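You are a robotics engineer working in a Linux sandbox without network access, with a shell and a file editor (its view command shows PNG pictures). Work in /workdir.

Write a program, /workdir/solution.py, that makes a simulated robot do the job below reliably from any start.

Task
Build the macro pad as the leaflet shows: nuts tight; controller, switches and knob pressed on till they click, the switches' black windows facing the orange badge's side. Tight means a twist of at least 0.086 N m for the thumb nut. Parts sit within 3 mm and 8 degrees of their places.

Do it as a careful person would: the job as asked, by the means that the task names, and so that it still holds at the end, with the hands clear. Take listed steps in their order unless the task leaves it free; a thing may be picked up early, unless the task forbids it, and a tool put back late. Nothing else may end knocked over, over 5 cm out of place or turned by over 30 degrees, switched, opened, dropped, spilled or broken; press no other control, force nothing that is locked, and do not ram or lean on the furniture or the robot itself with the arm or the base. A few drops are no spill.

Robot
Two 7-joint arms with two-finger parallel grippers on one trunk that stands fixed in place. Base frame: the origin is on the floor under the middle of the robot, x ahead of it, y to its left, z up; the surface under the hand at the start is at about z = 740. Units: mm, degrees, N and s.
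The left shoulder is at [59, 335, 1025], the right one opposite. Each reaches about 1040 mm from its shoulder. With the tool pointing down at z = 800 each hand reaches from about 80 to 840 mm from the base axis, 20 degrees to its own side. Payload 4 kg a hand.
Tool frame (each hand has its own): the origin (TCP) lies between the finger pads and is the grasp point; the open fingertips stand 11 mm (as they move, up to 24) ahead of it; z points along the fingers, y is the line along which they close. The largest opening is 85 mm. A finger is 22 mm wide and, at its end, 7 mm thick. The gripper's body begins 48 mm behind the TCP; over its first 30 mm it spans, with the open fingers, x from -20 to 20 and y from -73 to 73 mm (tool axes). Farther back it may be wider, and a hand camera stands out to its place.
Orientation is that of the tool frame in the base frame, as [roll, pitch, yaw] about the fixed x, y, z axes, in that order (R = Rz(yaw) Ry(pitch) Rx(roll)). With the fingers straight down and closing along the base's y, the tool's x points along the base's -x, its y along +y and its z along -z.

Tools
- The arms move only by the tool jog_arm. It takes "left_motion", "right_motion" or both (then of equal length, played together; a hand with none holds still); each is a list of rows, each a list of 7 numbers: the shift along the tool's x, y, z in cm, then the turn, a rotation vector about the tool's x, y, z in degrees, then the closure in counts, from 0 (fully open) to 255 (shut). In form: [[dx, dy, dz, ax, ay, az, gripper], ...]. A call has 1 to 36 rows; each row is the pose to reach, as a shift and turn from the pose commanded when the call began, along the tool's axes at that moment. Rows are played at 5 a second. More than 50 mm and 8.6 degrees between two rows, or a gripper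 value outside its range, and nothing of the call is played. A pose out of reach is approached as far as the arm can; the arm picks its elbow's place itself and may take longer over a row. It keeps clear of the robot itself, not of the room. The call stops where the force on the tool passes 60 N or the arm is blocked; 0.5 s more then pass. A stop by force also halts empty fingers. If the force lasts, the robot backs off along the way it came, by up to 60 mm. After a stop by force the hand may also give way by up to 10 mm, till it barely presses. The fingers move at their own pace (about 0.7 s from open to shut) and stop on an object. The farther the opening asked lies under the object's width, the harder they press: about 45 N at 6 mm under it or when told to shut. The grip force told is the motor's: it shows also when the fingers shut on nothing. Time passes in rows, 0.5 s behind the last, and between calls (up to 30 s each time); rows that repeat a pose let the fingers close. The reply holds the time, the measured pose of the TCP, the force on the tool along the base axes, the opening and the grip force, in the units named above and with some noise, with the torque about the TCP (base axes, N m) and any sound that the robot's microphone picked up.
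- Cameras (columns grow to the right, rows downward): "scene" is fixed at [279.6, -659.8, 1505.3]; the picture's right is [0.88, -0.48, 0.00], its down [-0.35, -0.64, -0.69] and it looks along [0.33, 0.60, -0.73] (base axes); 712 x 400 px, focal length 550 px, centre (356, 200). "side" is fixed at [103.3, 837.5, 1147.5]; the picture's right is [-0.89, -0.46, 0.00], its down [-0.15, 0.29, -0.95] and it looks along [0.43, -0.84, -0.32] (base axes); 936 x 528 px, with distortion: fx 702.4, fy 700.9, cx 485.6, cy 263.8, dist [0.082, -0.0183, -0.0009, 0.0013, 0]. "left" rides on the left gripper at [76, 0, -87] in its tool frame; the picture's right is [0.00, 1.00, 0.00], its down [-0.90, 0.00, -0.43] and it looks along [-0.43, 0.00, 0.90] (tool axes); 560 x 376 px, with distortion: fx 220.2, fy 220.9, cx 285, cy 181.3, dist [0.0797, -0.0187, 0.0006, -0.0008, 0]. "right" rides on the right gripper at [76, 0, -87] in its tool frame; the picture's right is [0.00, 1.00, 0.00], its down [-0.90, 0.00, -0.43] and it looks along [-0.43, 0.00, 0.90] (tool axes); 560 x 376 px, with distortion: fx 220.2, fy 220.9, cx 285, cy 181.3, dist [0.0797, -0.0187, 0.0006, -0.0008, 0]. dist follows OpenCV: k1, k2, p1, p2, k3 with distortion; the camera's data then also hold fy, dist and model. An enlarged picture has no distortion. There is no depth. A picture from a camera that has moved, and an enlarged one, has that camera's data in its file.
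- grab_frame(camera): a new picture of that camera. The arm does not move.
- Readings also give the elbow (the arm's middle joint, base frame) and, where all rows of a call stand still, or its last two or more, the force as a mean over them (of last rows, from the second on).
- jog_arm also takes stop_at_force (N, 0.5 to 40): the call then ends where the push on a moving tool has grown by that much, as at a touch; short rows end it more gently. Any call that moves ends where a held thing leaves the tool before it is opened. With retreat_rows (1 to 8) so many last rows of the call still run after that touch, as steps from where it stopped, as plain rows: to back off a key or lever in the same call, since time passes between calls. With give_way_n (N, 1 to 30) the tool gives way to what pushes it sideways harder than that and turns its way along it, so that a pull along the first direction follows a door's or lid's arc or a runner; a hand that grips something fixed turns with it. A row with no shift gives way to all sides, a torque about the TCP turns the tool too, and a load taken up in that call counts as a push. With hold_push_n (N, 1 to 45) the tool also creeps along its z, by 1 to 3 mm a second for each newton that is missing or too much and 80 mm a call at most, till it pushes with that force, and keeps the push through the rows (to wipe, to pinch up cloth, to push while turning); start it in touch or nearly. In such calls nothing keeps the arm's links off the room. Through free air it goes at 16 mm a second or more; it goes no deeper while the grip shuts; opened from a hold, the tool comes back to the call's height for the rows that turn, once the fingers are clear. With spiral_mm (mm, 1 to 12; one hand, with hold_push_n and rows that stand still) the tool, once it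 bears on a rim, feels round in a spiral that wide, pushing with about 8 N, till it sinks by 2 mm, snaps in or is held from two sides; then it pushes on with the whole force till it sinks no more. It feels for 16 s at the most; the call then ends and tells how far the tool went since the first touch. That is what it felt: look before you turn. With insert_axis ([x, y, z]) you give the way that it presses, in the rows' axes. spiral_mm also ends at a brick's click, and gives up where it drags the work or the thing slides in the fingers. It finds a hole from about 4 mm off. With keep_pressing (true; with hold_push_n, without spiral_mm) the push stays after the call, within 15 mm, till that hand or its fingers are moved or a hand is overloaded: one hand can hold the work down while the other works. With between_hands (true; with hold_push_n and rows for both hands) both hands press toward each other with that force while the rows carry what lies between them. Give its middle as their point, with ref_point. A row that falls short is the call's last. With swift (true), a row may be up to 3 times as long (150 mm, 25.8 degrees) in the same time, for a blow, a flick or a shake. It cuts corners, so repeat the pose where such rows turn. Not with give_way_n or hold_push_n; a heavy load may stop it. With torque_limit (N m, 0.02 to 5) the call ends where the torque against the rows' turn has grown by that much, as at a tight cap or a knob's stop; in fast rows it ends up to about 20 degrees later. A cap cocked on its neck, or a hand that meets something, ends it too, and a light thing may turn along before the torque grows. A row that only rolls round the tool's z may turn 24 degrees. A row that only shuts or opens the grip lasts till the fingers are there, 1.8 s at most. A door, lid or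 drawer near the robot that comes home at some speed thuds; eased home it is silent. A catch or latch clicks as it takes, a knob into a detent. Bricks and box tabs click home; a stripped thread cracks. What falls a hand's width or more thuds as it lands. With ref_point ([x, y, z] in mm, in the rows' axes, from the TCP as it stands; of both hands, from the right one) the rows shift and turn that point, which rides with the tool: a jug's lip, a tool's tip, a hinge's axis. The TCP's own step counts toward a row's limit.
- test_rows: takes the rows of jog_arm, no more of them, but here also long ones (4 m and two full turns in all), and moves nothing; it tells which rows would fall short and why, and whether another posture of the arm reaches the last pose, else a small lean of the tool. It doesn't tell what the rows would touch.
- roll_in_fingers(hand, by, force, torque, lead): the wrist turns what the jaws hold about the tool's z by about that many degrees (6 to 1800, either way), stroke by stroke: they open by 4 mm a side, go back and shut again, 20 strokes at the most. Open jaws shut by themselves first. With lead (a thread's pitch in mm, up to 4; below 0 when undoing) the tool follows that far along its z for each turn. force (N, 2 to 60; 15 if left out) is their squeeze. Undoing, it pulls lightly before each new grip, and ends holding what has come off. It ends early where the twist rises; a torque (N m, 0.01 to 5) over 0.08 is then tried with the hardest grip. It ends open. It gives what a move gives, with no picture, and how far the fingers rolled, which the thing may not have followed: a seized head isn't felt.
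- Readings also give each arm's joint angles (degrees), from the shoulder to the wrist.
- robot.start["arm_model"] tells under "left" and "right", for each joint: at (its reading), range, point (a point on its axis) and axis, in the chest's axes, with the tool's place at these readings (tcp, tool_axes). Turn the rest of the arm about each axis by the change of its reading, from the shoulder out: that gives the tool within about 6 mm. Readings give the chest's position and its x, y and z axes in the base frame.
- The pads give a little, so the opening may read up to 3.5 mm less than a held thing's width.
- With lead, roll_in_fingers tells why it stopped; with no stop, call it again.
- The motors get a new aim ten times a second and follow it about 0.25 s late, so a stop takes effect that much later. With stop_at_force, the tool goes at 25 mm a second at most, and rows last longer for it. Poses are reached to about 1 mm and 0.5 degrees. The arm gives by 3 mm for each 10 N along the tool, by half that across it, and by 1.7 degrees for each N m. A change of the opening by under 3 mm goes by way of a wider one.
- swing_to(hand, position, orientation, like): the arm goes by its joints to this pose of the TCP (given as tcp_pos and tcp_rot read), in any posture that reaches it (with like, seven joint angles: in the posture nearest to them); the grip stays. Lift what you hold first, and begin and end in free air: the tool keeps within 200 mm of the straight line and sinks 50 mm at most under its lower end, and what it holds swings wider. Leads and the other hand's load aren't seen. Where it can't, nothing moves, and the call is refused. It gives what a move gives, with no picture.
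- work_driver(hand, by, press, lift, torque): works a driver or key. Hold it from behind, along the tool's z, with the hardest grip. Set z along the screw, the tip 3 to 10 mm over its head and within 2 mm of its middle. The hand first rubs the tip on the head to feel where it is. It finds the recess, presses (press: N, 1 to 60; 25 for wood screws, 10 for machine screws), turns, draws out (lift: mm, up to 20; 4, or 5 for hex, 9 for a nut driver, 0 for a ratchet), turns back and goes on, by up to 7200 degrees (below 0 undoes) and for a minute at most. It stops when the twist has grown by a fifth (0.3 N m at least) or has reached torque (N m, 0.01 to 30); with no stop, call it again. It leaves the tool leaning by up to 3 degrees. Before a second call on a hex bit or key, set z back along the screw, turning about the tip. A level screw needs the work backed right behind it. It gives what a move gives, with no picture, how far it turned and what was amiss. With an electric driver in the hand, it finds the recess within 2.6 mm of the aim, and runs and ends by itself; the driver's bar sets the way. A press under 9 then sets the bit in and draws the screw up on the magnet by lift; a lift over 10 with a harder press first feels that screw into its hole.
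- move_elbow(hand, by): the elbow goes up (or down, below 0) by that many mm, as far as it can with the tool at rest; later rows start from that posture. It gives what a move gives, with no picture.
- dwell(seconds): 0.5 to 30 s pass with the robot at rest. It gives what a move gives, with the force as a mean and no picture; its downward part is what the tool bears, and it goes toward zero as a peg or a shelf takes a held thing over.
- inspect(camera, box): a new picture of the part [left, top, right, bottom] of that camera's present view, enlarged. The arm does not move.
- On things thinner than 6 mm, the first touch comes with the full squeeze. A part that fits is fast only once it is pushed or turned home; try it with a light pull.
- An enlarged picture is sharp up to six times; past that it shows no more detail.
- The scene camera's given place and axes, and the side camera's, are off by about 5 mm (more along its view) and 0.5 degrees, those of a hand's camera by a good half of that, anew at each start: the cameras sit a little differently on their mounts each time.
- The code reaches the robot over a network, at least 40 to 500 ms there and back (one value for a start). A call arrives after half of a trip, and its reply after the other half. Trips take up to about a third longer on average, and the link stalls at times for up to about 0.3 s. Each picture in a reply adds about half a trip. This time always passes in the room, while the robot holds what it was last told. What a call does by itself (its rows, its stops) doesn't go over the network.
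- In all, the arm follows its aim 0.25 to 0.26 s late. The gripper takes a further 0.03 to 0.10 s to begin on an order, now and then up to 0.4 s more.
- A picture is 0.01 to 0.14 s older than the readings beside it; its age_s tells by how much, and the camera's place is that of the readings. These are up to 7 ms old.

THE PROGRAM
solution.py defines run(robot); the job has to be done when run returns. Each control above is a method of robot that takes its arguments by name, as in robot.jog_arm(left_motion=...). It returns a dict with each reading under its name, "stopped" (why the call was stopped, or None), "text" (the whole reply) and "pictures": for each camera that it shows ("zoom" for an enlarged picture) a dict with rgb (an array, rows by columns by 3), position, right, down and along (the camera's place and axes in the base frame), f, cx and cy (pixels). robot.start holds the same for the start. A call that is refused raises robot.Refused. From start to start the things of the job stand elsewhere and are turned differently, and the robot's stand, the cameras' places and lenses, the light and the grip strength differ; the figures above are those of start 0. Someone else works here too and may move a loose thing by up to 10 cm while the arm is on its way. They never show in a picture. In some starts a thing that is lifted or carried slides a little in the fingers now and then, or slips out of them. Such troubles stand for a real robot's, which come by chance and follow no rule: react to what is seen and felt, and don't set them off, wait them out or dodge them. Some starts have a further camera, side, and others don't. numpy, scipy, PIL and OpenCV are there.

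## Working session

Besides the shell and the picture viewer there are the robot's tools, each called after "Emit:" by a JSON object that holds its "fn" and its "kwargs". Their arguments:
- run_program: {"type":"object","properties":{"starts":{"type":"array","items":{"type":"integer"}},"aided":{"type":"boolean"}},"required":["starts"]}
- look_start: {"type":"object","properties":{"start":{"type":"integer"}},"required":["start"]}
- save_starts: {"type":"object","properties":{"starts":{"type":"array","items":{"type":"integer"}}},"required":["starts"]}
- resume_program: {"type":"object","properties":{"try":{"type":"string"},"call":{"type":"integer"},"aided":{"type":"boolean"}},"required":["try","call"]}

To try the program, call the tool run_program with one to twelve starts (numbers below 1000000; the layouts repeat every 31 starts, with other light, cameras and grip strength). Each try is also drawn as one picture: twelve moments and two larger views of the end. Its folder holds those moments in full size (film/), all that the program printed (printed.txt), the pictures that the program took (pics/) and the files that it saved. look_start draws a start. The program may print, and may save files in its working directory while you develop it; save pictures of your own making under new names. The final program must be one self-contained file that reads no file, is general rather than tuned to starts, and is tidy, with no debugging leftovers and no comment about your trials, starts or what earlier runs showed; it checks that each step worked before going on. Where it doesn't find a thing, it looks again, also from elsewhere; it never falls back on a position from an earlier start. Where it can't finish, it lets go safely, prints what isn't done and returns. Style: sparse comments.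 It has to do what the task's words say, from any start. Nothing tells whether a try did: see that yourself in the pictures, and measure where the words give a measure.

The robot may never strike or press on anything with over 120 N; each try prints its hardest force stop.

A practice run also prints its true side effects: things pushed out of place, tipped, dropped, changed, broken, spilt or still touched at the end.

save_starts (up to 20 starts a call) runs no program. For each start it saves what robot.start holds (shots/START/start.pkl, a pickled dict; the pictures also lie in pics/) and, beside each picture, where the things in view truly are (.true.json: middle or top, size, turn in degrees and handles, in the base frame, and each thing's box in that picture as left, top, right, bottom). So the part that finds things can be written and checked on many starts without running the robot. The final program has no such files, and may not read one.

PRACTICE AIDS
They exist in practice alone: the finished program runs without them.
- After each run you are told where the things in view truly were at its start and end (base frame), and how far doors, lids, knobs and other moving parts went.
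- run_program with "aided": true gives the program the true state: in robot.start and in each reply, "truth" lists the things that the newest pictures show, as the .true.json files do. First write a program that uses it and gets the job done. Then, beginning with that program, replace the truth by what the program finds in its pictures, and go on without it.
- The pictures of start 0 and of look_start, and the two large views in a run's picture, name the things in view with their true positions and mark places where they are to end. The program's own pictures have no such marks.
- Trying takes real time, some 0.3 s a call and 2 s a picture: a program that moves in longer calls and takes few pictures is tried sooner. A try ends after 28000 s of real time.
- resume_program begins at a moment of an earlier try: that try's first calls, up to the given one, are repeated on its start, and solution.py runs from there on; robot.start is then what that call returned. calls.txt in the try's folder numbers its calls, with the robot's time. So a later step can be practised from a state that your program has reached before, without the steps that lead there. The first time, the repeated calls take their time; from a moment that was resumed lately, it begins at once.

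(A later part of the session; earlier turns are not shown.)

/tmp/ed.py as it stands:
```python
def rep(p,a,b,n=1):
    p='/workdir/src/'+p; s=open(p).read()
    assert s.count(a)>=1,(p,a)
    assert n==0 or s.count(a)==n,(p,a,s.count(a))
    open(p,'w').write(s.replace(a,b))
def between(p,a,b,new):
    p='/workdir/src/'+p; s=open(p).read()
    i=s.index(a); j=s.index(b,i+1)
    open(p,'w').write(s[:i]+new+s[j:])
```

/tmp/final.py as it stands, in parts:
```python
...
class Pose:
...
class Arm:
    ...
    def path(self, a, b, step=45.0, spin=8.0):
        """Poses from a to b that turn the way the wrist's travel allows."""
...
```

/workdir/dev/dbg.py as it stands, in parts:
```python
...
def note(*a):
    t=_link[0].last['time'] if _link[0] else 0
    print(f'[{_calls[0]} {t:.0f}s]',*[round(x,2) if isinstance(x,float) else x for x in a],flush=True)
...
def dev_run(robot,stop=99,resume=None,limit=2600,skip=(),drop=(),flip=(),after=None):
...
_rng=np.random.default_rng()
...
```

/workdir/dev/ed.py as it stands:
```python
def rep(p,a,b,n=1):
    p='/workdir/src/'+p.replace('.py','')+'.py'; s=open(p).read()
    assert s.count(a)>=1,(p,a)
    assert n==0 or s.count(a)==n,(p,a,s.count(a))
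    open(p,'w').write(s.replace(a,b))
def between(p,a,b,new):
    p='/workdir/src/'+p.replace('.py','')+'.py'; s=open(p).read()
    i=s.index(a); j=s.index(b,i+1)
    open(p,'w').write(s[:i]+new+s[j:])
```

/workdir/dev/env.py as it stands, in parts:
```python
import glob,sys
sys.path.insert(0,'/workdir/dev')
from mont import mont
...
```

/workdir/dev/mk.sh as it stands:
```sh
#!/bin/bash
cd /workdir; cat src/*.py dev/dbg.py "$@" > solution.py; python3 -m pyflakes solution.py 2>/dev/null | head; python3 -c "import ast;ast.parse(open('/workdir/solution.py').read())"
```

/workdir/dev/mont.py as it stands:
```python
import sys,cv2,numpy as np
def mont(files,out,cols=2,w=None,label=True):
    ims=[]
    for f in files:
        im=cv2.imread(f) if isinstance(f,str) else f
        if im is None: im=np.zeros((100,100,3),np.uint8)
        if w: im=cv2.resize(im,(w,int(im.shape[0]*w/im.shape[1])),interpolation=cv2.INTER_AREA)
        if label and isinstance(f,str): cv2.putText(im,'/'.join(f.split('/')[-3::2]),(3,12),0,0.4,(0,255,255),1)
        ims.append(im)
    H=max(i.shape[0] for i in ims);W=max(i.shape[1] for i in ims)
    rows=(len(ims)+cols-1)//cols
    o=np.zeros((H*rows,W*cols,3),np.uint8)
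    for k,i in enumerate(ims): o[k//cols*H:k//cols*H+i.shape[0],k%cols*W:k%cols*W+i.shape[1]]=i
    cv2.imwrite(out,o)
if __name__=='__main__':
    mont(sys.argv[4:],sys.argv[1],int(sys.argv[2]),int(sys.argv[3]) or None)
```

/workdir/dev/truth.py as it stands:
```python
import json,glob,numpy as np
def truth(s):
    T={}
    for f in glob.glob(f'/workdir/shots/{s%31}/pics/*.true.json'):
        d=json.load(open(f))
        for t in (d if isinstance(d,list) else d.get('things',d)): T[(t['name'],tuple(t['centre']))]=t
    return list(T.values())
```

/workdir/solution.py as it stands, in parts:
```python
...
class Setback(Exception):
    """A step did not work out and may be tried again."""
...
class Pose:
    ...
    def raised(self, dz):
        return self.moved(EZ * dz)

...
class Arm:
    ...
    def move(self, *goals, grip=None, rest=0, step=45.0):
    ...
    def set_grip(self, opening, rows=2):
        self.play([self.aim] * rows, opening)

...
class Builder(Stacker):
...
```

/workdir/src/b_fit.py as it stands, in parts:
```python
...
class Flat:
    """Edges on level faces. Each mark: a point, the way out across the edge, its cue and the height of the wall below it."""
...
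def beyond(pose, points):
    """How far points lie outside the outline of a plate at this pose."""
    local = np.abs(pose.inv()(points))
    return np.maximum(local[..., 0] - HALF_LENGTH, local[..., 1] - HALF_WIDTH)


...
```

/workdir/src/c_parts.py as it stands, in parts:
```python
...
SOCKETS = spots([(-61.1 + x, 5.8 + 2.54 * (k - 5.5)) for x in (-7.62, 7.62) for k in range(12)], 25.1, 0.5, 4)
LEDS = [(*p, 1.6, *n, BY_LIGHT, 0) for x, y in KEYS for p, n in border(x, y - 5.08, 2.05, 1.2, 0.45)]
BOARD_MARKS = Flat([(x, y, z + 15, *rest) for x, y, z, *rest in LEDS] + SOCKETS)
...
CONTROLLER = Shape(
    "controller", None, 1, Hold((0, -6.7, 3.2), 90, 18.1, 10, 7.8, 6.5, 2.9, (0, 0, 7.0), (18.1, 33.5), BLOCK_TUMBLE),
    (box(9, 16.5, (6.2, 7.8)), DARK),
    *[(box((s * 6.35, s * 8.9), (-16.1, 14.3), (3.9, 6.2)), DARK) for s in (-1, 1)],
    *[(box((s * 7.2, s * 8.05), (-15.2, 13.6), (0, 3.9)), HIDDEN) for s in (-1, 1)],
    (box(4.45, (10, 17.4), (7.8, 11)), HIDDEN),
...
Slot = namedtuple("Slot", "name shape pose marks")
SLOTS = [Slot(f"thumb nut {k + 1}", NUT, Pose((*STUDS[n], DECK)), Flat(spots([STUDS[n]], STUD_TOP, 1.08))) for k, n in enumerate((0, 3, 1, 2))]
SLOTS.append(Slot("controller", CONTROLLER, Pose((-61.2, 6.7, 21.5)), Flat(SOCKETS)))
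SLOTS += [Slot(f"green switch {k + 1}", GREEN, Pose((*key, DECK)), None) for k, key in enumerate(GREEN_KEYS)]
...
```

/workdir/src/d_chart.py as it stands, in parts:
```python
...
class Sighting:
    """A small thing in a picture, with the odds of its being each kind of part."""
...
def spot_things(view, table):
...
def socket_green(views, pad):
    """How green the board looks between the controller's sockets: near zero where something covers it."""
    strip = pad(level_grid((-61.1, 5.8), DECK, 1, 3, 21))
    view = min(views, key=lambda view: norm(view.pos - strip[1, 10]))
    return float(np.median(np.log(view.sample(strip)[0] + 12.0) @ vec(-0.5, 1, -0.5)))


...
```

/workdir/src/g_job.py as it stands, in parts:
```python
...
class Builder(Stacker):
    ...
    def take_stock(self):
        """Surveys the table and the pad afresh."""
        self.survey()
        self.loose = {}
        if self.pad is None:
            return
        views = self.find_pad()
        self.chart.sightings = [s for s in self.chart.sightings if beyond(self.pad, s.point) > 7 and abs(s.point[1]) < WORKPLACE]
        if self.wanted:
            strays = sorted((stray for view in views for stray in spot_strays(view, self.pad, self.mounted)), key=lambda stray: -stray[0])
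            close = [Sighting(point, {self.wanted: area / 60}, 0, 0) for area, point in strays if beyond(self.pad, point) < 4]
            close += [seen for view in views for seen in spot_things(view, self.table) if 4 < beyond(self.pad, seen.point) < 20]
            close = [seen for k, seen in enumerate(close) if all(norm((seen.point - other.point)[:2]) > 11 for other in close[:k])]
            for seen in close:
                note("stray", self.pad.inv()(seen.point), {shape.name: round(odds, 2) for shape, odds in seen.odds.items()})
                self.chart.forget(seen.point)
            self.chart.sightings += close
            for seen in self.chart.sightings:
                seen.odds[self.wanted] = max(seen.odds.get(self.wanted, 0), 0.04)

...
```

```bash
cd /workdir && python3 - <<'E'
import sys; sys.path.insert(0,'/workdir/dev')
from ed import *
rep('g_job',"""            close += [seen for view in views for seen in spot_things(view, self.table) if 4 < beyond(self.pad, seen.point) < 20]
""","""            if self.wanted is CONTROLLER and socket_green(views, self.pad) < 0.12:
                close.insert(0, Sighting((self.pad @ SOCKETED)(CONTROLLER.middle), {CONTROLLER: 2.0}, 0, 0))
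            close += [seen for view in views for seen in spot_things(view, self.table) if 4 < beyond(self.pad, seen.point) < 20]
""")
rep('c_parts',"""SLOTS.append(Slot("controller", CONTROLLER, Pose((-61.2, 6.7, 21.5)), Flat(SOCKETS)))""","""SLOTS.append(Slot("controller", CONTROLLER, SOCKETED, Flat(SOCKETS)))""")
rep('c_parts',"""LEDS = [""","""SOCKETED = Pose((-61.2, 6.7, 21.5))
LEDS = [""")
E
cat dev/env.py; ls runs | tail -12; grep -n "TROUBLE\|SLIP" runs/035_start41/printed.txt | head -30; sed -n '/^def identify/,/^def /p' src/b_fit.py
```

```text
import glob,sys
sys.path.insert(0,'/workdir/dev')
from mont import mont
for _f in sorted(glob.glob('/workdir/src/*.py'))+['/workdir/dev/dbg.py']: exec(compile(open(_f).read(),_f,'exec'))
def V(run,tag=None):
    vs=load_views(sorted(glob.glob(f'/workdir/runs/{run}*/views.pkl'),key=len)[0]); return [v for v in vs if tag is None or v.tag in (tag if isinstance(tag,tuple) else (tag,))]
def out(ims,name='m1',cols=3,w=None): mont([np.ascontiguousarray(i[...,::-1]) for i in ims],f'/workdir/dev/{name}.png',cols,w)
def overlay(v,shape,pose,half=None,k=2,reach=.5):
    im=cv2.resize(v.rgb,None,fx=k,fy=k,interpolation=cv2.INTER_CUBIC)
    im=(255*(im/255.)**.7).astype(np.uint8)
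    at,ac,gap,cl=edge_gaps(shape,pose,v,reach)
    for p,c,g in zip((v.project(at)+.5)*k-.5,cl,gap): cv2.circle(im,tuple(np.round(p).astype(int).tolist()),1,(255,0,255) if c>.5 and abs(g)<.25 else (0,255,255),-1)
    if half:
        c=((v.project(pose(shape.middle)))*k).astype(int); h=half*k
        im=cv2.copyMakeBorder(im,h,h,h,h,0); c=np.clip(c,0,np.array(im.shape[1::-1])-2*h); im=im[c[1]:c[1]+2*h,c[0]:c[0]+2*h]
    return im
def fit_dims(make,x0,sets,iters=4,**kw):
    x=dict(x0); keys=list(x)
    for it in range(iters):
        sh=make(**x)
        for s in sets: s[0]=refine(sh,s[0],s[1],reaches=(1,.6,.4),prior=s[2] if len(s)>2 else None)[0]
        def cost(sh):
            c=0;n=0
            for s in sets:
                p=refine(sh,s[0],s[1],reaches=(.5,),prior=s[2] if len(s)>2 else None)[0]
                for v in s[1]:
                    _,_,g,cl=edge_gaps(sh,p,v,.6); c+=(cl*np.exp(-.5*(g/.2)**2)-.5).sum()
            return -c
        for k in keys:
            d=[-.4,-.2,-.1,0,.1,.2,.4]; cs=[cost(make(**{**x,k:x[k]+e})) for e in d]; x[k]=round(x[k]+d[int(np.argmin(cs))],2)
        print(x,min(cs))
    return x
def old_views(s,tag):
    out=[]
    for d in pickle.load(open(f'/workdir/runs/007_start{s}/shots.pkl','rb')):
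        if d['tag']==tag:
            v=View(d); v.tool=Pose(d['tcp'],d['R']); v.opening=d['opening']; v.hand=d['hand']; v.truth=d.get('truth'); out.append(v)
    return out
def mosaic(vs,z=740,step=1.0):
    g=level_grid((620,0),z,step,int(760/step),int(1200/step))
    best=np.full(g.shape[:2],-1e9); im=np.zeros((*g.shape[:2],3),np.uint8)
    for v in vs:
        c,m=v.sample(g)
        d=g-v.pos; sc=-np.linalg.norm(d[...,:2],axis=-1)/np.abs(d[...,2])+np.minimum(m,30)/100
        sc[(m<1)|(d@v.axes[2]<0)]=-1e9
        k=sc>best; im[k]=c[k]; best[k]=sc[k]
    return im[::-1,::-1].copy()
def surveys(keys=None):
    sets={}
    for s in keys or (32,34,38,43,4,5,8,9,13):
        vs=V(f'019_start{s}','survey') if s>31 else old_views(s,'survey')
        for h in ('left','right'):
            g=white_gains([v for v in vs if v.hand==h])
            for v in vs:
                if v.hand==h: v.balance(g)
        sets[s]=vs
    return sets
def draw_chart(ch,poses=()):
    im=mosaic(ch.views,748)
    px=lambda p:(int(600-p[1]),int(380-(p[0]-620)))
    g=level_grid((620,0),0,1,760,1200)[::-1,::-1]
    im[(ch.room[ch.cell(g)]<=0)&(grow(ch.room[ch.cell(g)]>0,1))]=(0,255,255)
    c=ch.card_height(g)>0; im[c]=im[c]*vec(1,.6,.6)
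    for s in ch.sightings:
        sh,o=max(s.odds.items(),key=lambda x:x[1],default=(NUT,0))
        cv2.circle(im,px(s.point),14,(255,0,255),1); cv2.putText(im,f"{sh.name[0].upper()}{o*100:.0f}",np.add(px(s.point),(14,5)).tolist(),0,.55,(255,0,0),2)
    for p in poses:
        if p is None: continue
        cv2.polylines(im,[np.array([px(q) for q in p([(92,28,0),(-92,28,0),(-92,-28,0),(92,-28,0)])])],True,(255,0,255),1); cv2.circle(im,px(p((82,0,0))),5,(255,0,255),-1)
    return im
def pairs(run):
    d=glob.glob(f'/workdir/runs/{run}*')[0]; vs=load_views(d+'/views.pkl'); out=[]
    with open(d+'/pairs.pkl','rb') as f:
        while True:
            try: a,b,p,o=pickle.load(f)
            except EOFError: return out
            out.append((vs[a],vs[b],p,o))
def crop(v,p,half=22,n=110):
    pt=Patch(v,p,None,half,2*half/n); return v.sample(pt.grid)[0][:n,:n].copy()
def crop_fit(v,shape,pose,half=20,n=120):
    p=pose(shape.middle); pt=Patch(v,p,None,half,2*half/n); im=v.sample(pt.grid)[0][:n,:n].copy()
    im=(255*(im/255.)**.7).astype(np.uint8)
    at,ac,gap,cl=edge_gaps(shape,pose,v,.5); d=at-v.pos
    uv=d@pt.axes.T*(norm(p-v.pos)/(d@pt.sight))[:,None]/pt.step+pt.n
    for (x,y),c,g in zip(np.round(uv).astype(int),cl,gap):
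        if 0<=x<n and 0<=y<n: im[y,x]=(255,0,255) if c>.5 and abs(g)<.3 else (0,255,255)
    return im
def load(run,k):
    class R:
        class Refused(Exception): pass
        start=pickle.load(open(f'/workdir/shots/{int(run.split("start")[1])%31}/start.pkl','rb'))
    return restore(R(),run,k)
def pad_in(job,v):
    top=job.pad.raised(20.1)
    p,s=refine(PLATES[-1],top,v if isinstance(v,list) else [v],(3,2,1.2,.7,.5),(top,(3,3,.2,.1,.1,2)),job.blockers(top)); return p.level().at_height(job.table)
033_start14
033_start15
033_start6
033_start8
034_start32
034_start33
034_start43
034_start44
035_start36
035_start41
035_start44
035_start8
166:[602 981s] TROUBLE the thumb nut 4 did not go into its place
194:[691 1173s]    SLIP stopped in row 1 (left hand): the held thing left the tool; the commanded pose i [[545.9, 81.7, 794.7], [359.5, -444.5, 931.0]]
196:[691 1173s] TROUBLE the controller slipped out of the fingers
213:[777 1293s] TROUBLE no controller is in sight
229:[864 1441s] TROUBLE no controller is in sight
247:[958 1599s] TROUBLE no controller is in sight
268:[1065 1788s] TROUBLE no controller is in sight
282:[1142 1914s] TROUBLE no controller is in sight
300:[1236 2082s] TROUBLE no controller is in sight
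315:[1319 2226s] TROUBLE no controller is in sight
332:[1412 2406s] TROUBLE no controller is in sight
350:[1505 2562s] TROUBLE no controller is in sight
365:[1587 2702s] TROUBLE no controller is in sight
382:[1677 2856s] TROUBLE no controller is in sight
def identify(shapes, point, views, table):
    """Ranks the shapes by how well each explains the thing at the point: (merit, shape, pose)."""
    best = {}
    for upright in (True, False):
        for shape in shapes:
            pose, score = recognise(shape, point, views, table, upright)
            score += 0.04 * upright
            if shape not in best or score > best[shape][0]:
                best[shape] = score, shape, pose
            if score > (0.905 if upright else 0.8):
                return sorted(best.values(), key=lambda t: -t[0])
    return sorted(best.values(), key=lambda t: -t[0])
```

```bash
cd /workdir && cat dev/mock.py | head -150
```

```text
import sys,os
os.chdir('/tmp')
exec(open('/workdir/dev/env.py').read())
from truth import truth
class Mock:
    class Refused(Exception): pass
    def __init__(s,n):
        s.start=pickle.load(open(f'/workdir/shots/{n%31}/start.pkl','rb')); s.r={k:v for k,v in s.start.items() if k!='pictures'}
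        s.pose={h:Pose(s.r[h+'_tcp_pos'],Rotation.from_euler('xyz',s.r[h+'_tcp_rot'],degrees=True).as_matrix()) for h in('left','right')}
        s.r['right_joint angles']=s.r['left_joint angles']=[0,30,0,90,0,70,17]; s.width=0; s.job=None; s.tw={}; s.bad=0
    def jog_arm(s,**k):
        for h in ('left','right'):
            rows=k.get(h+'_motion')
            if not rows: continue
            assert len(rows)<=36
            arm=next(a for a in s.job.arms if a.name==h)
            prev=s.pose[h]; base=prev
            for r in rows:
                q=base@Pose(vec(*r[:3])*10,turn(r[3:6]))
                assert norm(q.p-prev.p)<50 and norm(rotvec(q.R@prev.R.T))<(24.01 if 'torque_limit' in k else 8.6),(norm(q.p-prev.p),norm(rotvec(q.R@prev.R.T)))
                t=arm.twist(q); t0=s.tw.get(h,t); t=t0+wrap(t-t0); s.tw[h]=t
                st=norm(q.p-q.R[:,2]*WRIST-arm.shoulder); b=angle(arm.limbs(q)[1],EZ)
                if not -9<t<335 or st>729 or not 12<b<118: s.bad+=1; print('   BAD',h,q.p,round(t),round(st),round(b))
                prev=q
            s.pose[h]=q; s.r[h+'_tcp_pos']=q.p.tolist(); s.r[h+'_tcp_rot']=Rotation.from_matrix(q.R).as_euler('xyz',degrees=True).tolist()
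            s.r[h+'_opening']=max((255-r[6])/3,s.width if s.width else 0); s.r[h+'_grip_force']=20*(s.r[h+'_opening']>(255-r[6])/3+.3)
        s.r['time']+=len(rows or k['left_motion'])/5+.8
        return {**s.r,'stopped':'x' if k.get('stop_at_force') in(3,) or k.get('torque_limit')==NUT_TWIST or ('torque_limit' in k and np.random.rand()<.3) else None,'text':'heard: snap' if k.get('stop_at_force')==8 else 'the torque grew' if k.get('torque_limit')==NUT_TWIST else ''}
    def inspect(s,camera,box):
        s.r['time']+=2
        z=560/(box[2]-box[0]); return {'text':'','pictures':{'zoom':dict(rgb=np.full((376,560,3),128,np.uint8),f=220*z,cx=(285-box[0])*z,cy=(181-box[1])*z)}}
    def roll_in_fingers(s,**k): return {**s.r,'stopped':'x','text':'torque asked','fingers rolled':2100}
def trial(n,vs,small=True):
    m=Mock(n); job=Builder(m); m.job=job; T=truth(n)
    job.chart=Chart(740,vs); job.table=740.
    true={}
    for sh in PLATES+[BASE]:
        t=next(t for t in T if sh.name in t['name']); R=rz(t['yaw'])
        if t['tilt']: R=R@turn([0,t['tilt']*(1 if R[0,0]>0 else -1),0])
        true[sh]=Pose((*t['centre'][:2],t['foot_top_z'][0]+(8.5 if t['tilt'] else 0)),R)
    def measure(arm,sheet,guess):
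        print('   guess err',sheet.name,guess.p-true[sheet].p,wrap(guess.yaw-true[sheet].yaw,180)); return true[sheet],job.view_along(arm,sheet,true[sheet])
    job.measure=measure
    take=job.take
    def take2(arm,thing,pose,grip): m.width=grip.width; take(arm,thing,pose,grip)
    job.take=take2
    let=job.let_go
    def let2(arm,*a):
        if arm.load in true: q=(arm.pose@arm.held).level(); true[arm.load]=q.at_height(752 if q.p[2]>743 else 740)
        else: last[0]=(arm.pose@arm.held)
        m.width=0; let(arm,*a)
    job.let_go=let2; last=[None]
    globals()['refine']=lambda shape,pose,*a,**k:(pose,1. if pose.tilt<.1 and abs(pose.p[2]-740-getattr(shape,'seat',0))<.1 else .9)
    job.survey=lambda:None
    job.place_base()
    for sh in PLATES: job.lay_plate(sh)
    rng=np.random.default_rng(n)
    def find_part(slot):
        sh=slot.shape
        if last[0] is None:
            R=rz(rng.uniform(0,360))@turn([rng.choice([0,0,0,20,30,72,110,119,140]) if sh.folds==4 else 0,0,0])@rz(90*rng.integers(4))
            p=Pose((rng.uniform(340,760),rng.uniform(-420,265),0),R)
            while beyond(job.pad,p.p+EZ*740)<25 or job.chart.card_height(p.p,25)>0: p=Pose((rng.uniform(340,830),rng.uniform(-420,265),0),R)
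        else:
            p=last[0]
            if p.tilt<35: p=p.level()
        p=p.raised(740-p(sh.corners)[:,2].min()); last[0]=None
        print('  part',sh.name,p)
        arm=job.handiest(p.p,(job.pad@slot.pose).p); a=job.peek(arm,p.p,3.2); job.peek(arm,p.p,3.6,unlike=a); return arm,p,a
    job.find_part=find_part; job.feel_for_hole=lambda *a:None; job.press_at=lambda *a:0
    for slot in SLOTS if small else (): last[0]=None; job.fit_part(slot); m.width=0
    job.finish(); print('RESULT',n,'time',m.r['time'],'bad',m.bad)
_refine=refine
keys=[int(a) for a in sys.argv[1:]]
for n,vs in surveys(keys).items():
    refine=_refine
    try: trial(n,vs)
    except Exception: traceback.print_exc()
```

```bash
cd /workdir && cat >> dev/dbg.py <<'E'

_SINK={}
def _sinker(f):
    def g(self,arm,slot,tool):
        if _SINK.pop(slot.name,0):
            arm.move(arm.aim.raised(_rng.uniform(0,4)),step=3)
            arm.set_grip(arm.opening+6); note('TEST SINK',slot.name); arm.load=None
            raise Setback('test sink')
        return f(self,arm,slot,tool)
    return g
Builder.press_on=_sinker(Builder.press_on); Builder.screw_on=_sinker(Builder.screw_on)
E
cat > /tmp/main.py <<'E'
def run(robot):
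    _SINK.update({n:1 for n in ('thumb nut 1','controller','green switch 1','knob')})
    dev_run(robot,limit=2600,stop=26,skip=['thumb nut 3','thumb nut 4','green switch 2']+[f'yellow switch {k}' for k in range(1,9)])
E
dev/mk.sh /tmp/main.py; tail -5 solution.py; timeout 550 python3 dev/mock.py 5 | tail -3
```

```text
    return g
Builder.press_on=_sinker(Builder.press_on); Builder.screw_on=_sinker(Builder.screw_on)
def run(robot):
    _SINK.update({n:1 for n in ('thumb nut 1','controller','green switch 1','knob')})
    dev_run(robot,limit=2600,stop=26,skip=['thumb nut 3','thumb nut 4','green switch 2']+[f'yellow switch {k}' for k in range(1,9)])
[502 1152s]    SOUND heard: snap
[502 1152s] pressed 8 [ 0. -0. -8.] [ 0.3 -0.1 -0.4]
RESULT 5 time 1160.4000000000033 bad 0
```

Emit:
{"fn": "run_program", "kwargs": {"starts": [41,2,7,12]}}

```text
start 41: the program ran to its end; ended at 2298 s after 1448 calls; force stops 0; side effects: none; picture: runs/036_start41/film.png
truly, at the start (base frame, mm): steel base middle [507.0, 39.0, 754.0], turned -132.0 degrees; bottom frame middle [592.0, 294.0, 754.0], turned -78.0 degrees; pad circuit board middle [508.0, 277.0, 762.0], turned -78.0 degrees; spacer frame middle [425.0, 260.0, 754.0], turned -78.0 degrees; switch plate middle [675.0, 311.0, 753.0], turned -78.0 degrees; thumb nut middle [630.0, 45.0, 745.0], turned 119.0 degrees; thumb nut middle [707.0, 115.0, 745.0], turned 159.0 degrees; thumb nut middle [593.0, -282.0, 745.0], turned -82.0 degrees; thumb nut middle [658.0, -38.0, 745.0], turned 100.0 degrees; plug-in controller middle [661.0, 114.0, 746.0], turned 161.0 degrees; pad switch middle [431.0, -193.0, 747.0], turned 74.0 degrees; pad switch middle [739.0, -251.0, 751.0], turned -6.0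 degrees; pad switch middle [655.0, -88.0, 749.0], turned -136.0 degrees; pad switch middle [762.0, -130.0, 748.0], turned -5.0 degrees; pad switch middle [528.0, -91.0, 747.0], turned -115.0 degrees; pad switch middle [489.0, -81.0, 747.0], turned 173.0 degrees
truly, at the end (base frame, mm): steel base middle [507.0, 39.0, 754.0], turned -132.0 degrees; bottom frame middle [506.0, 38.0, 752.0], turned -132.0 degrees; pad circuit board middle [507.0, 39.0, 765.0], turned -132.0 degrees; spacer frame middle [507.0, 39.0, 758.0], turned -132.0 degrees; switch plate middle [507.0, 39.0, 761.0], turned -132.0 degrees; thumb nut middle [576.0, 87.0, 767.0], turned -156.0 degrees; thumb nut middle [707.0, 115.0, 745.0], turned 159.0 degrees; thumb nut middle [593.0, -282.0, 745.0], turned -82.0 degrees; thumb nut middle [441.0, -12.0, 767.0], turned 26.0 degrees; plug-in controller middle [553.0, 80.0, 767.0], turned -132.0 degrees; pad switch middle [431.0, -193.0, 747.0], turned 74.0 degrees; pad switch middle [739.0, -251.0, 751.0], turned -6.0 degrees; pad switch middle [593.0, -6.0, 748.0], turned 142.0 degrees; pad switch middle [762.0, -130.0, 748.0], turned -5.0 degrees; pad switch middle [525.0, 73.0, 761.0], turned -132.0 degrees; pad switch middle [540.0, 61.0, 767.0], turned -131.0 degrees
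tch'), (np.float64(0.35), 'green switch')] <[622.67 -62.99 747.93] tilt 0.0 yaw -108.2> views 575
[1446 2291s] examined [622.91 -63.16 749.8 ] [(np.float64(0.99), 'yellow switch'), (np.float64(0.36), 'green switch')] <[622.77 -63.25 748.11] tilt 0.1 yaw -108.1> views 577
green switch 1: no green switch is in sight
[1446 2291s] TROUBLE no green switch is in sight
LEFT ['green switch 1', 'green switch 2', 'yellow switch 1', 'yellow switch 2', 'yellow switch 3', 'yellow switch 4', 'yellow switch 5', 'yellow switch 6', 'yellow switch 7', 'yellow switch 8', 'knob', 'final check']
[1448 2298s] END

start 2: the program ran to its end; ended at 890 s after 590 calls; force stops 0; side effects: none; picture: runs/036_start2/film.png
truly, at the start (base frame, mm): steel base middle [469.0, 110.0, 754.0], turned 180.0 degrees; bottom frame middle [680.0, 304.0, 754.0], turned -80.0 degrees; pad circuit board middle [596.0, 290.0, 762.0], turned -80.0 degrees; spacer frame middle [512.0, 276.0, 754.0], turned -80.0 degrees; switch plate middle [764.0, 318.0, 753.0], turned -80.0 degrees; thumb nut middle [701.0, 40.0, 745.0], turned 22.0 degrees; thumb nut middle [642.0, -103.0, 749.0], turned 138.0 degrees; thumb nut middle [468.0, -37.0, 745.0], turned -40.0 degrees; thumb nut middle [381.0, 15.0, 745.0], turned -11.0 degrees; plug-in controller middle [617.0, 46.0, 746.0], turned 72.0 degrees; pad switch middle [646.0, 5.0, 747.0], turned -147.0 degrees; pad switch middle [351.0, -170.0, 747.0], turned -16.0 degrees; pad switch middle [678.0, -118.0, 751.0], turned 35.0 degrees; pad switch middle [396.0, -166.0, 747.0], turned 76.0 degrees; pad switch middle [450.0, -189.0, 747.0], turned -142.0 degrees; pad switch middle [450.0, -86.0, 747.0], turned 100.0 degrees
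truly, at the end (base frame, mm): steel base middle [468.0, 111.0, 754.0], turned 179.0 degrees; bottom frame middle [469.0, 111.0, 752.0], turned 179.0 degrees; pad circuit board middle [469.0, 111.0, 765.0], turned 179.0 degrees; spacer frame middle [469.0, 111.0, 758.0], turned 179.0 degrees; switch plate middle [469.0, 111.0, 761.0], turned 179.0 degrees; thumb nut middle [701.0, 40.0, 745.0], turned 22.0 degrees; thumb nut middle [642.0, -103.0, 749.0], turned 138.0 degrees; thumb nut middle [550.0, 91.0, 767.0], turned -3.0 degrees; thumb nut middle [387.0, 127.0, 767.0], turned -18.0 degrees; plug-in controller middle [530.0, 103.0, 767.0], turned 179.0 degrees; pad switch middle [646.0, 5.0, 747.0], turned -147.0 degrees; pad switch middle [351.0, -170.0, 747.0], turned -16.0 degrees; pad switch middle [678.0, -118.0, 751.0], turned 35.0 degrees; pad switch middle [396.0, -166.0, 747.0], turned 76.0 degrees; pad switch middle [507.0, 120.0, 761.0], turned 179.0 degrees; pad switch middle [487.0, 121.0, 767.0], turned 4.0 degrees
wd 0.0
[575 869s] took False 0.49 opening 17.8 force 29.9 off [ 0.34 -0.28 -0.39]
[578 873s] held [ 0.14 -0.05  0.02] tilt 0.51 score 0.91 agree 0.98 view 179
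[579 873s] slot knob <[ 0.09 -0.29  0.  ] tilt 0.0 yaw 0.0> 0.92 view 180
[579 873s] marks [-0.02 -0.03  0.  ] 0.78
[585 880s] pressed 8 [0.09 0.23 1.49] [-0.4  0.7  0.4]
[586 882s]    SOUND heard: snap | stopped in row 5 (left hand): the force on the tool changed by as much as was asked; the commanded pose now lies on the row's line, as far along as the tool got
[586 882s] pressed 16 [-0.31  0.14  0.79] [-0.5 -0.2  0.8]
[590 890s] END

start 7: the program ran to its end; ended at 1355 s after 721 calls; force stops 0; side effects: none; picture: runs/036_start7/film.png
truly, at the start (base frame, mm): steel base middle [694.0, 30.0, 754.0], turned 61.0 degrees; bottom frame middle [770.0, 256.0, 754.0], turned -89.0 degrees; pad circuit board middle [572.0, 3.0, 750.0], turned 84.0 degrees; spacer frame middle [600.0, 254.0, 754.0], turned -89.0 degrees; switch plate middle [855.0, 257.0, 753.0], turned -89.0 degrees; thumb nut middle [650.0, -233.0, 749.0], turned -103.0 degrees; thumb nut middle [502.0, 120.0, 745.0], turned -152.0 degrees; thumb nut middle [356.0, -106.0, 745.0], turned -147.0 degrees; thumb nut middle [692.0, -92.0, 745.0], turned 41.0 degrees; plug-in controller middle [435.0, -6.0, 746.0], turned 155.0 degrees; pad switch middle [688.0, -247.0, 751.0], turned 52.0 degrees; pad switch middle [717.0, -145.0, 751.0], turned 98.0 degrees; pad switch middle [494.0, -61.0, 747.0], turned -180.0 degrees; pad switch middle [503.0, -206.0, 755.0], turned 81.0 degrees; pad switch middle [643.0, -159.0, 751.0], turned 6.0 degrees; pad switch middle [479.0, 74.0, 747.0], turned -35.0 degrees
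truly, at the end (base frame, mm): steel base middle [410.0, 112.0, 754.0], turned 61.0 degrees; bottom frame middle [410.0, 112.0, 752.0], turned 62.0 degrees; pad circuit board middle [410.0, 112.0, 765.0], turned 62.0 degrees; spacer frame middle [410.0, 112.0, 758.0], turned 62.0 degrees; switch plate middle [409.0, 112.0, 761.0], turned 62.0 degrees; thumb nut middle [650.0, -233.0, 749.0], turned -103.0 degrees; thumb nut middle [462.0, 177.0, 767.0], turned 169.0 degrees; thumb nut middle [354.0, 50.0, 767.0], turned -89.0 degrees; thumb nut middle [692.0, -92.0, 745.0], turned 41.0 degrees; plug-in controller middle [375.0, 62.0, 767.0], turned 62.0 degrees; pad switch middle [688.0, -247.0, 751.0], turned 52.0 degrees; pad switch middle [717.0, -145.0, 751.0], turned 98.0 degrees; pad switch middle [527.0, -87.0, 747.0], turned -176.0 degrees; pad switch middle [503.0, -206.0, 755.0], turned 81.0 degrees; pad switch middle [412.0, 94.0, 769.0], turned -99.0 degrees; pad switch middle [400.0, 74.0, 761.0], turned 62.0 degrees
p left final cost 0.0 0.74 lean 0.0 at [0. 0. 7.] crowd 0.0
[706 1332s] took False -0.51 opening 17.8 force 37.1 off [-0.31  0.52  0.21]
[709 1336s] held [0.09 0.09 0.04] tilt 1.11 score 0.88 agree 0.98 view 225
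[710 1336s] slot knob <[ 0.43  0.   -0.01] tilt 0.0 yaw 0.1> 0.91 view 226
[710 1336s] marks [ 0.03 -0.06  0.  ] 0.89
[717 1348s]    SOUND heard: snap | stopped in row 10 (left hand): the force on the tool changed by as much as was asked; the commanded pose now lies on the row's line, as far along as the tool got
[717 1348s] pressed 8 [0.23 0.12 0.07] [ 0.5 -1.1 -1.6]
[721 1355s] END

start 12: the program ran to its end; ended at 2467 s after 1485 calls; force stops 0; side effects: none; picture: runs/036_start12/film.png
truly, at the start (base frame, mm): steel base middle [467.0, 68.0, 754.0], turned -1.0 degrees; bottom frame middle [681.0, 344.0, 754.0], turned -78.0 degrees; pad circuit board middle [822.0, 424.0, 759.0], turned 24.0 degrees; spacer frame middle [515.0, 307.0, 754.0], turned -78.0 degrees; switch plate middle [764.0, 362.0, 753.0], turned -77.0 degrees; thumb nut middle [700.0, -303.0, 745.0], turned 163.0 degrees; thumb nut middle [761.0, -151.0, 745.0], turned 54.0 degrees; thumb nut middle [763.0, -316.0, 745.0], turned 177.0 degrees; thumb nut middle [378.0, -118.0, 745.0], turned -12.0 degrees; plug-in controller middle [636.0, 84.0, 746.0], turned -154.0 degrees; pad switch middle [605.0, -46.0, 747.0], turned -159.0 degrees; pad switch middle [429.0, -41.0, 747.0], turned 136.0 degrees; pad switch middle [647.0, -137.0, 751.0], turned -170.0 degrees; pad switch middle [599.0, 3.0, 747.0], turned -43.0 degrees; pad switch middle [698.0, -171.0, 751.0], turned -169.0 degrees; pad switch middle [464.0, -160.0, 747.0], turned -41.0 degrees
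truly, at the end (base frame, mm): steel base middle [466.0, 69.0, 754.0], turned -2.0 degrees; bottom frame middle [466.0, 68.0, 752.0], turned -2.0 degrees; pad circuit board middle [466.0, 69.0, 765.0], turned -2.0 degrees; spacer frame middle [466.0, 69.0, 758.0], turned -2.0 degrees; switch plate middle [466.0, 69.0, 761.0], turned -2.0 degrees; thumb nut middle [700.0, -303.0, 745.0], turned 163.0 degrees; thumb nut middle [547.0, 50.0, 767.0], turned -46.0 degrees; thumb nut middle [763.0, -316.0, 745.0], turned 177.0 degrees; thumb nut middle [385.0, 91.0, 767.0], turned 51.0 degrees; plug-in controller middle [405.0, 78.0, 767.0], turned -3.0 degrees; pad switch middle [605.0, -46.0, 747.0], turned -159.0 degrees; pad switch middle [429.0, -41.0, 747.0], turned 136.0 degrees; pad switch middle [647.0, -137.0, 751.0], turned -170.0 degrees; pad switch middle [599.0, 3.0, 747.0], turned -43.0 degrees; pad switch middle [429.0, 79.0, 767.0], turned 2.0 degrees; pad switch middle [427.0, 61.0, 761.0], turned -2.0 degrees
(np.float64(0.22), 'green switch')] <[ 658.65 -278.22  748.09] tilt 0.1 yaw -76.3> views 610
[1483 2462s] examined [ 658.51 -278.09  749.7 ] [(np.float64(0.95), 'yellow switch'), (np.float64(0.33), 'green switch')] <[ 658.76 -278.15  748.39] tilt 0.0 yaw -76.4> views 612
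green switch 1: no green switch is in sight
[1483 2462s] TROUBLE no green switch is in sight
LEFT ['green switch 1', 'green switch 2', 'yellow switch 1', 'yellow switch 2', 'yellow switch 3', 'yellow switch 4', 'yellow switch 5', 'yellow switch 6', 'yellow switch 7', 'yellow switch 8', 'knob', 'final check']
[1485 2466s] END
```

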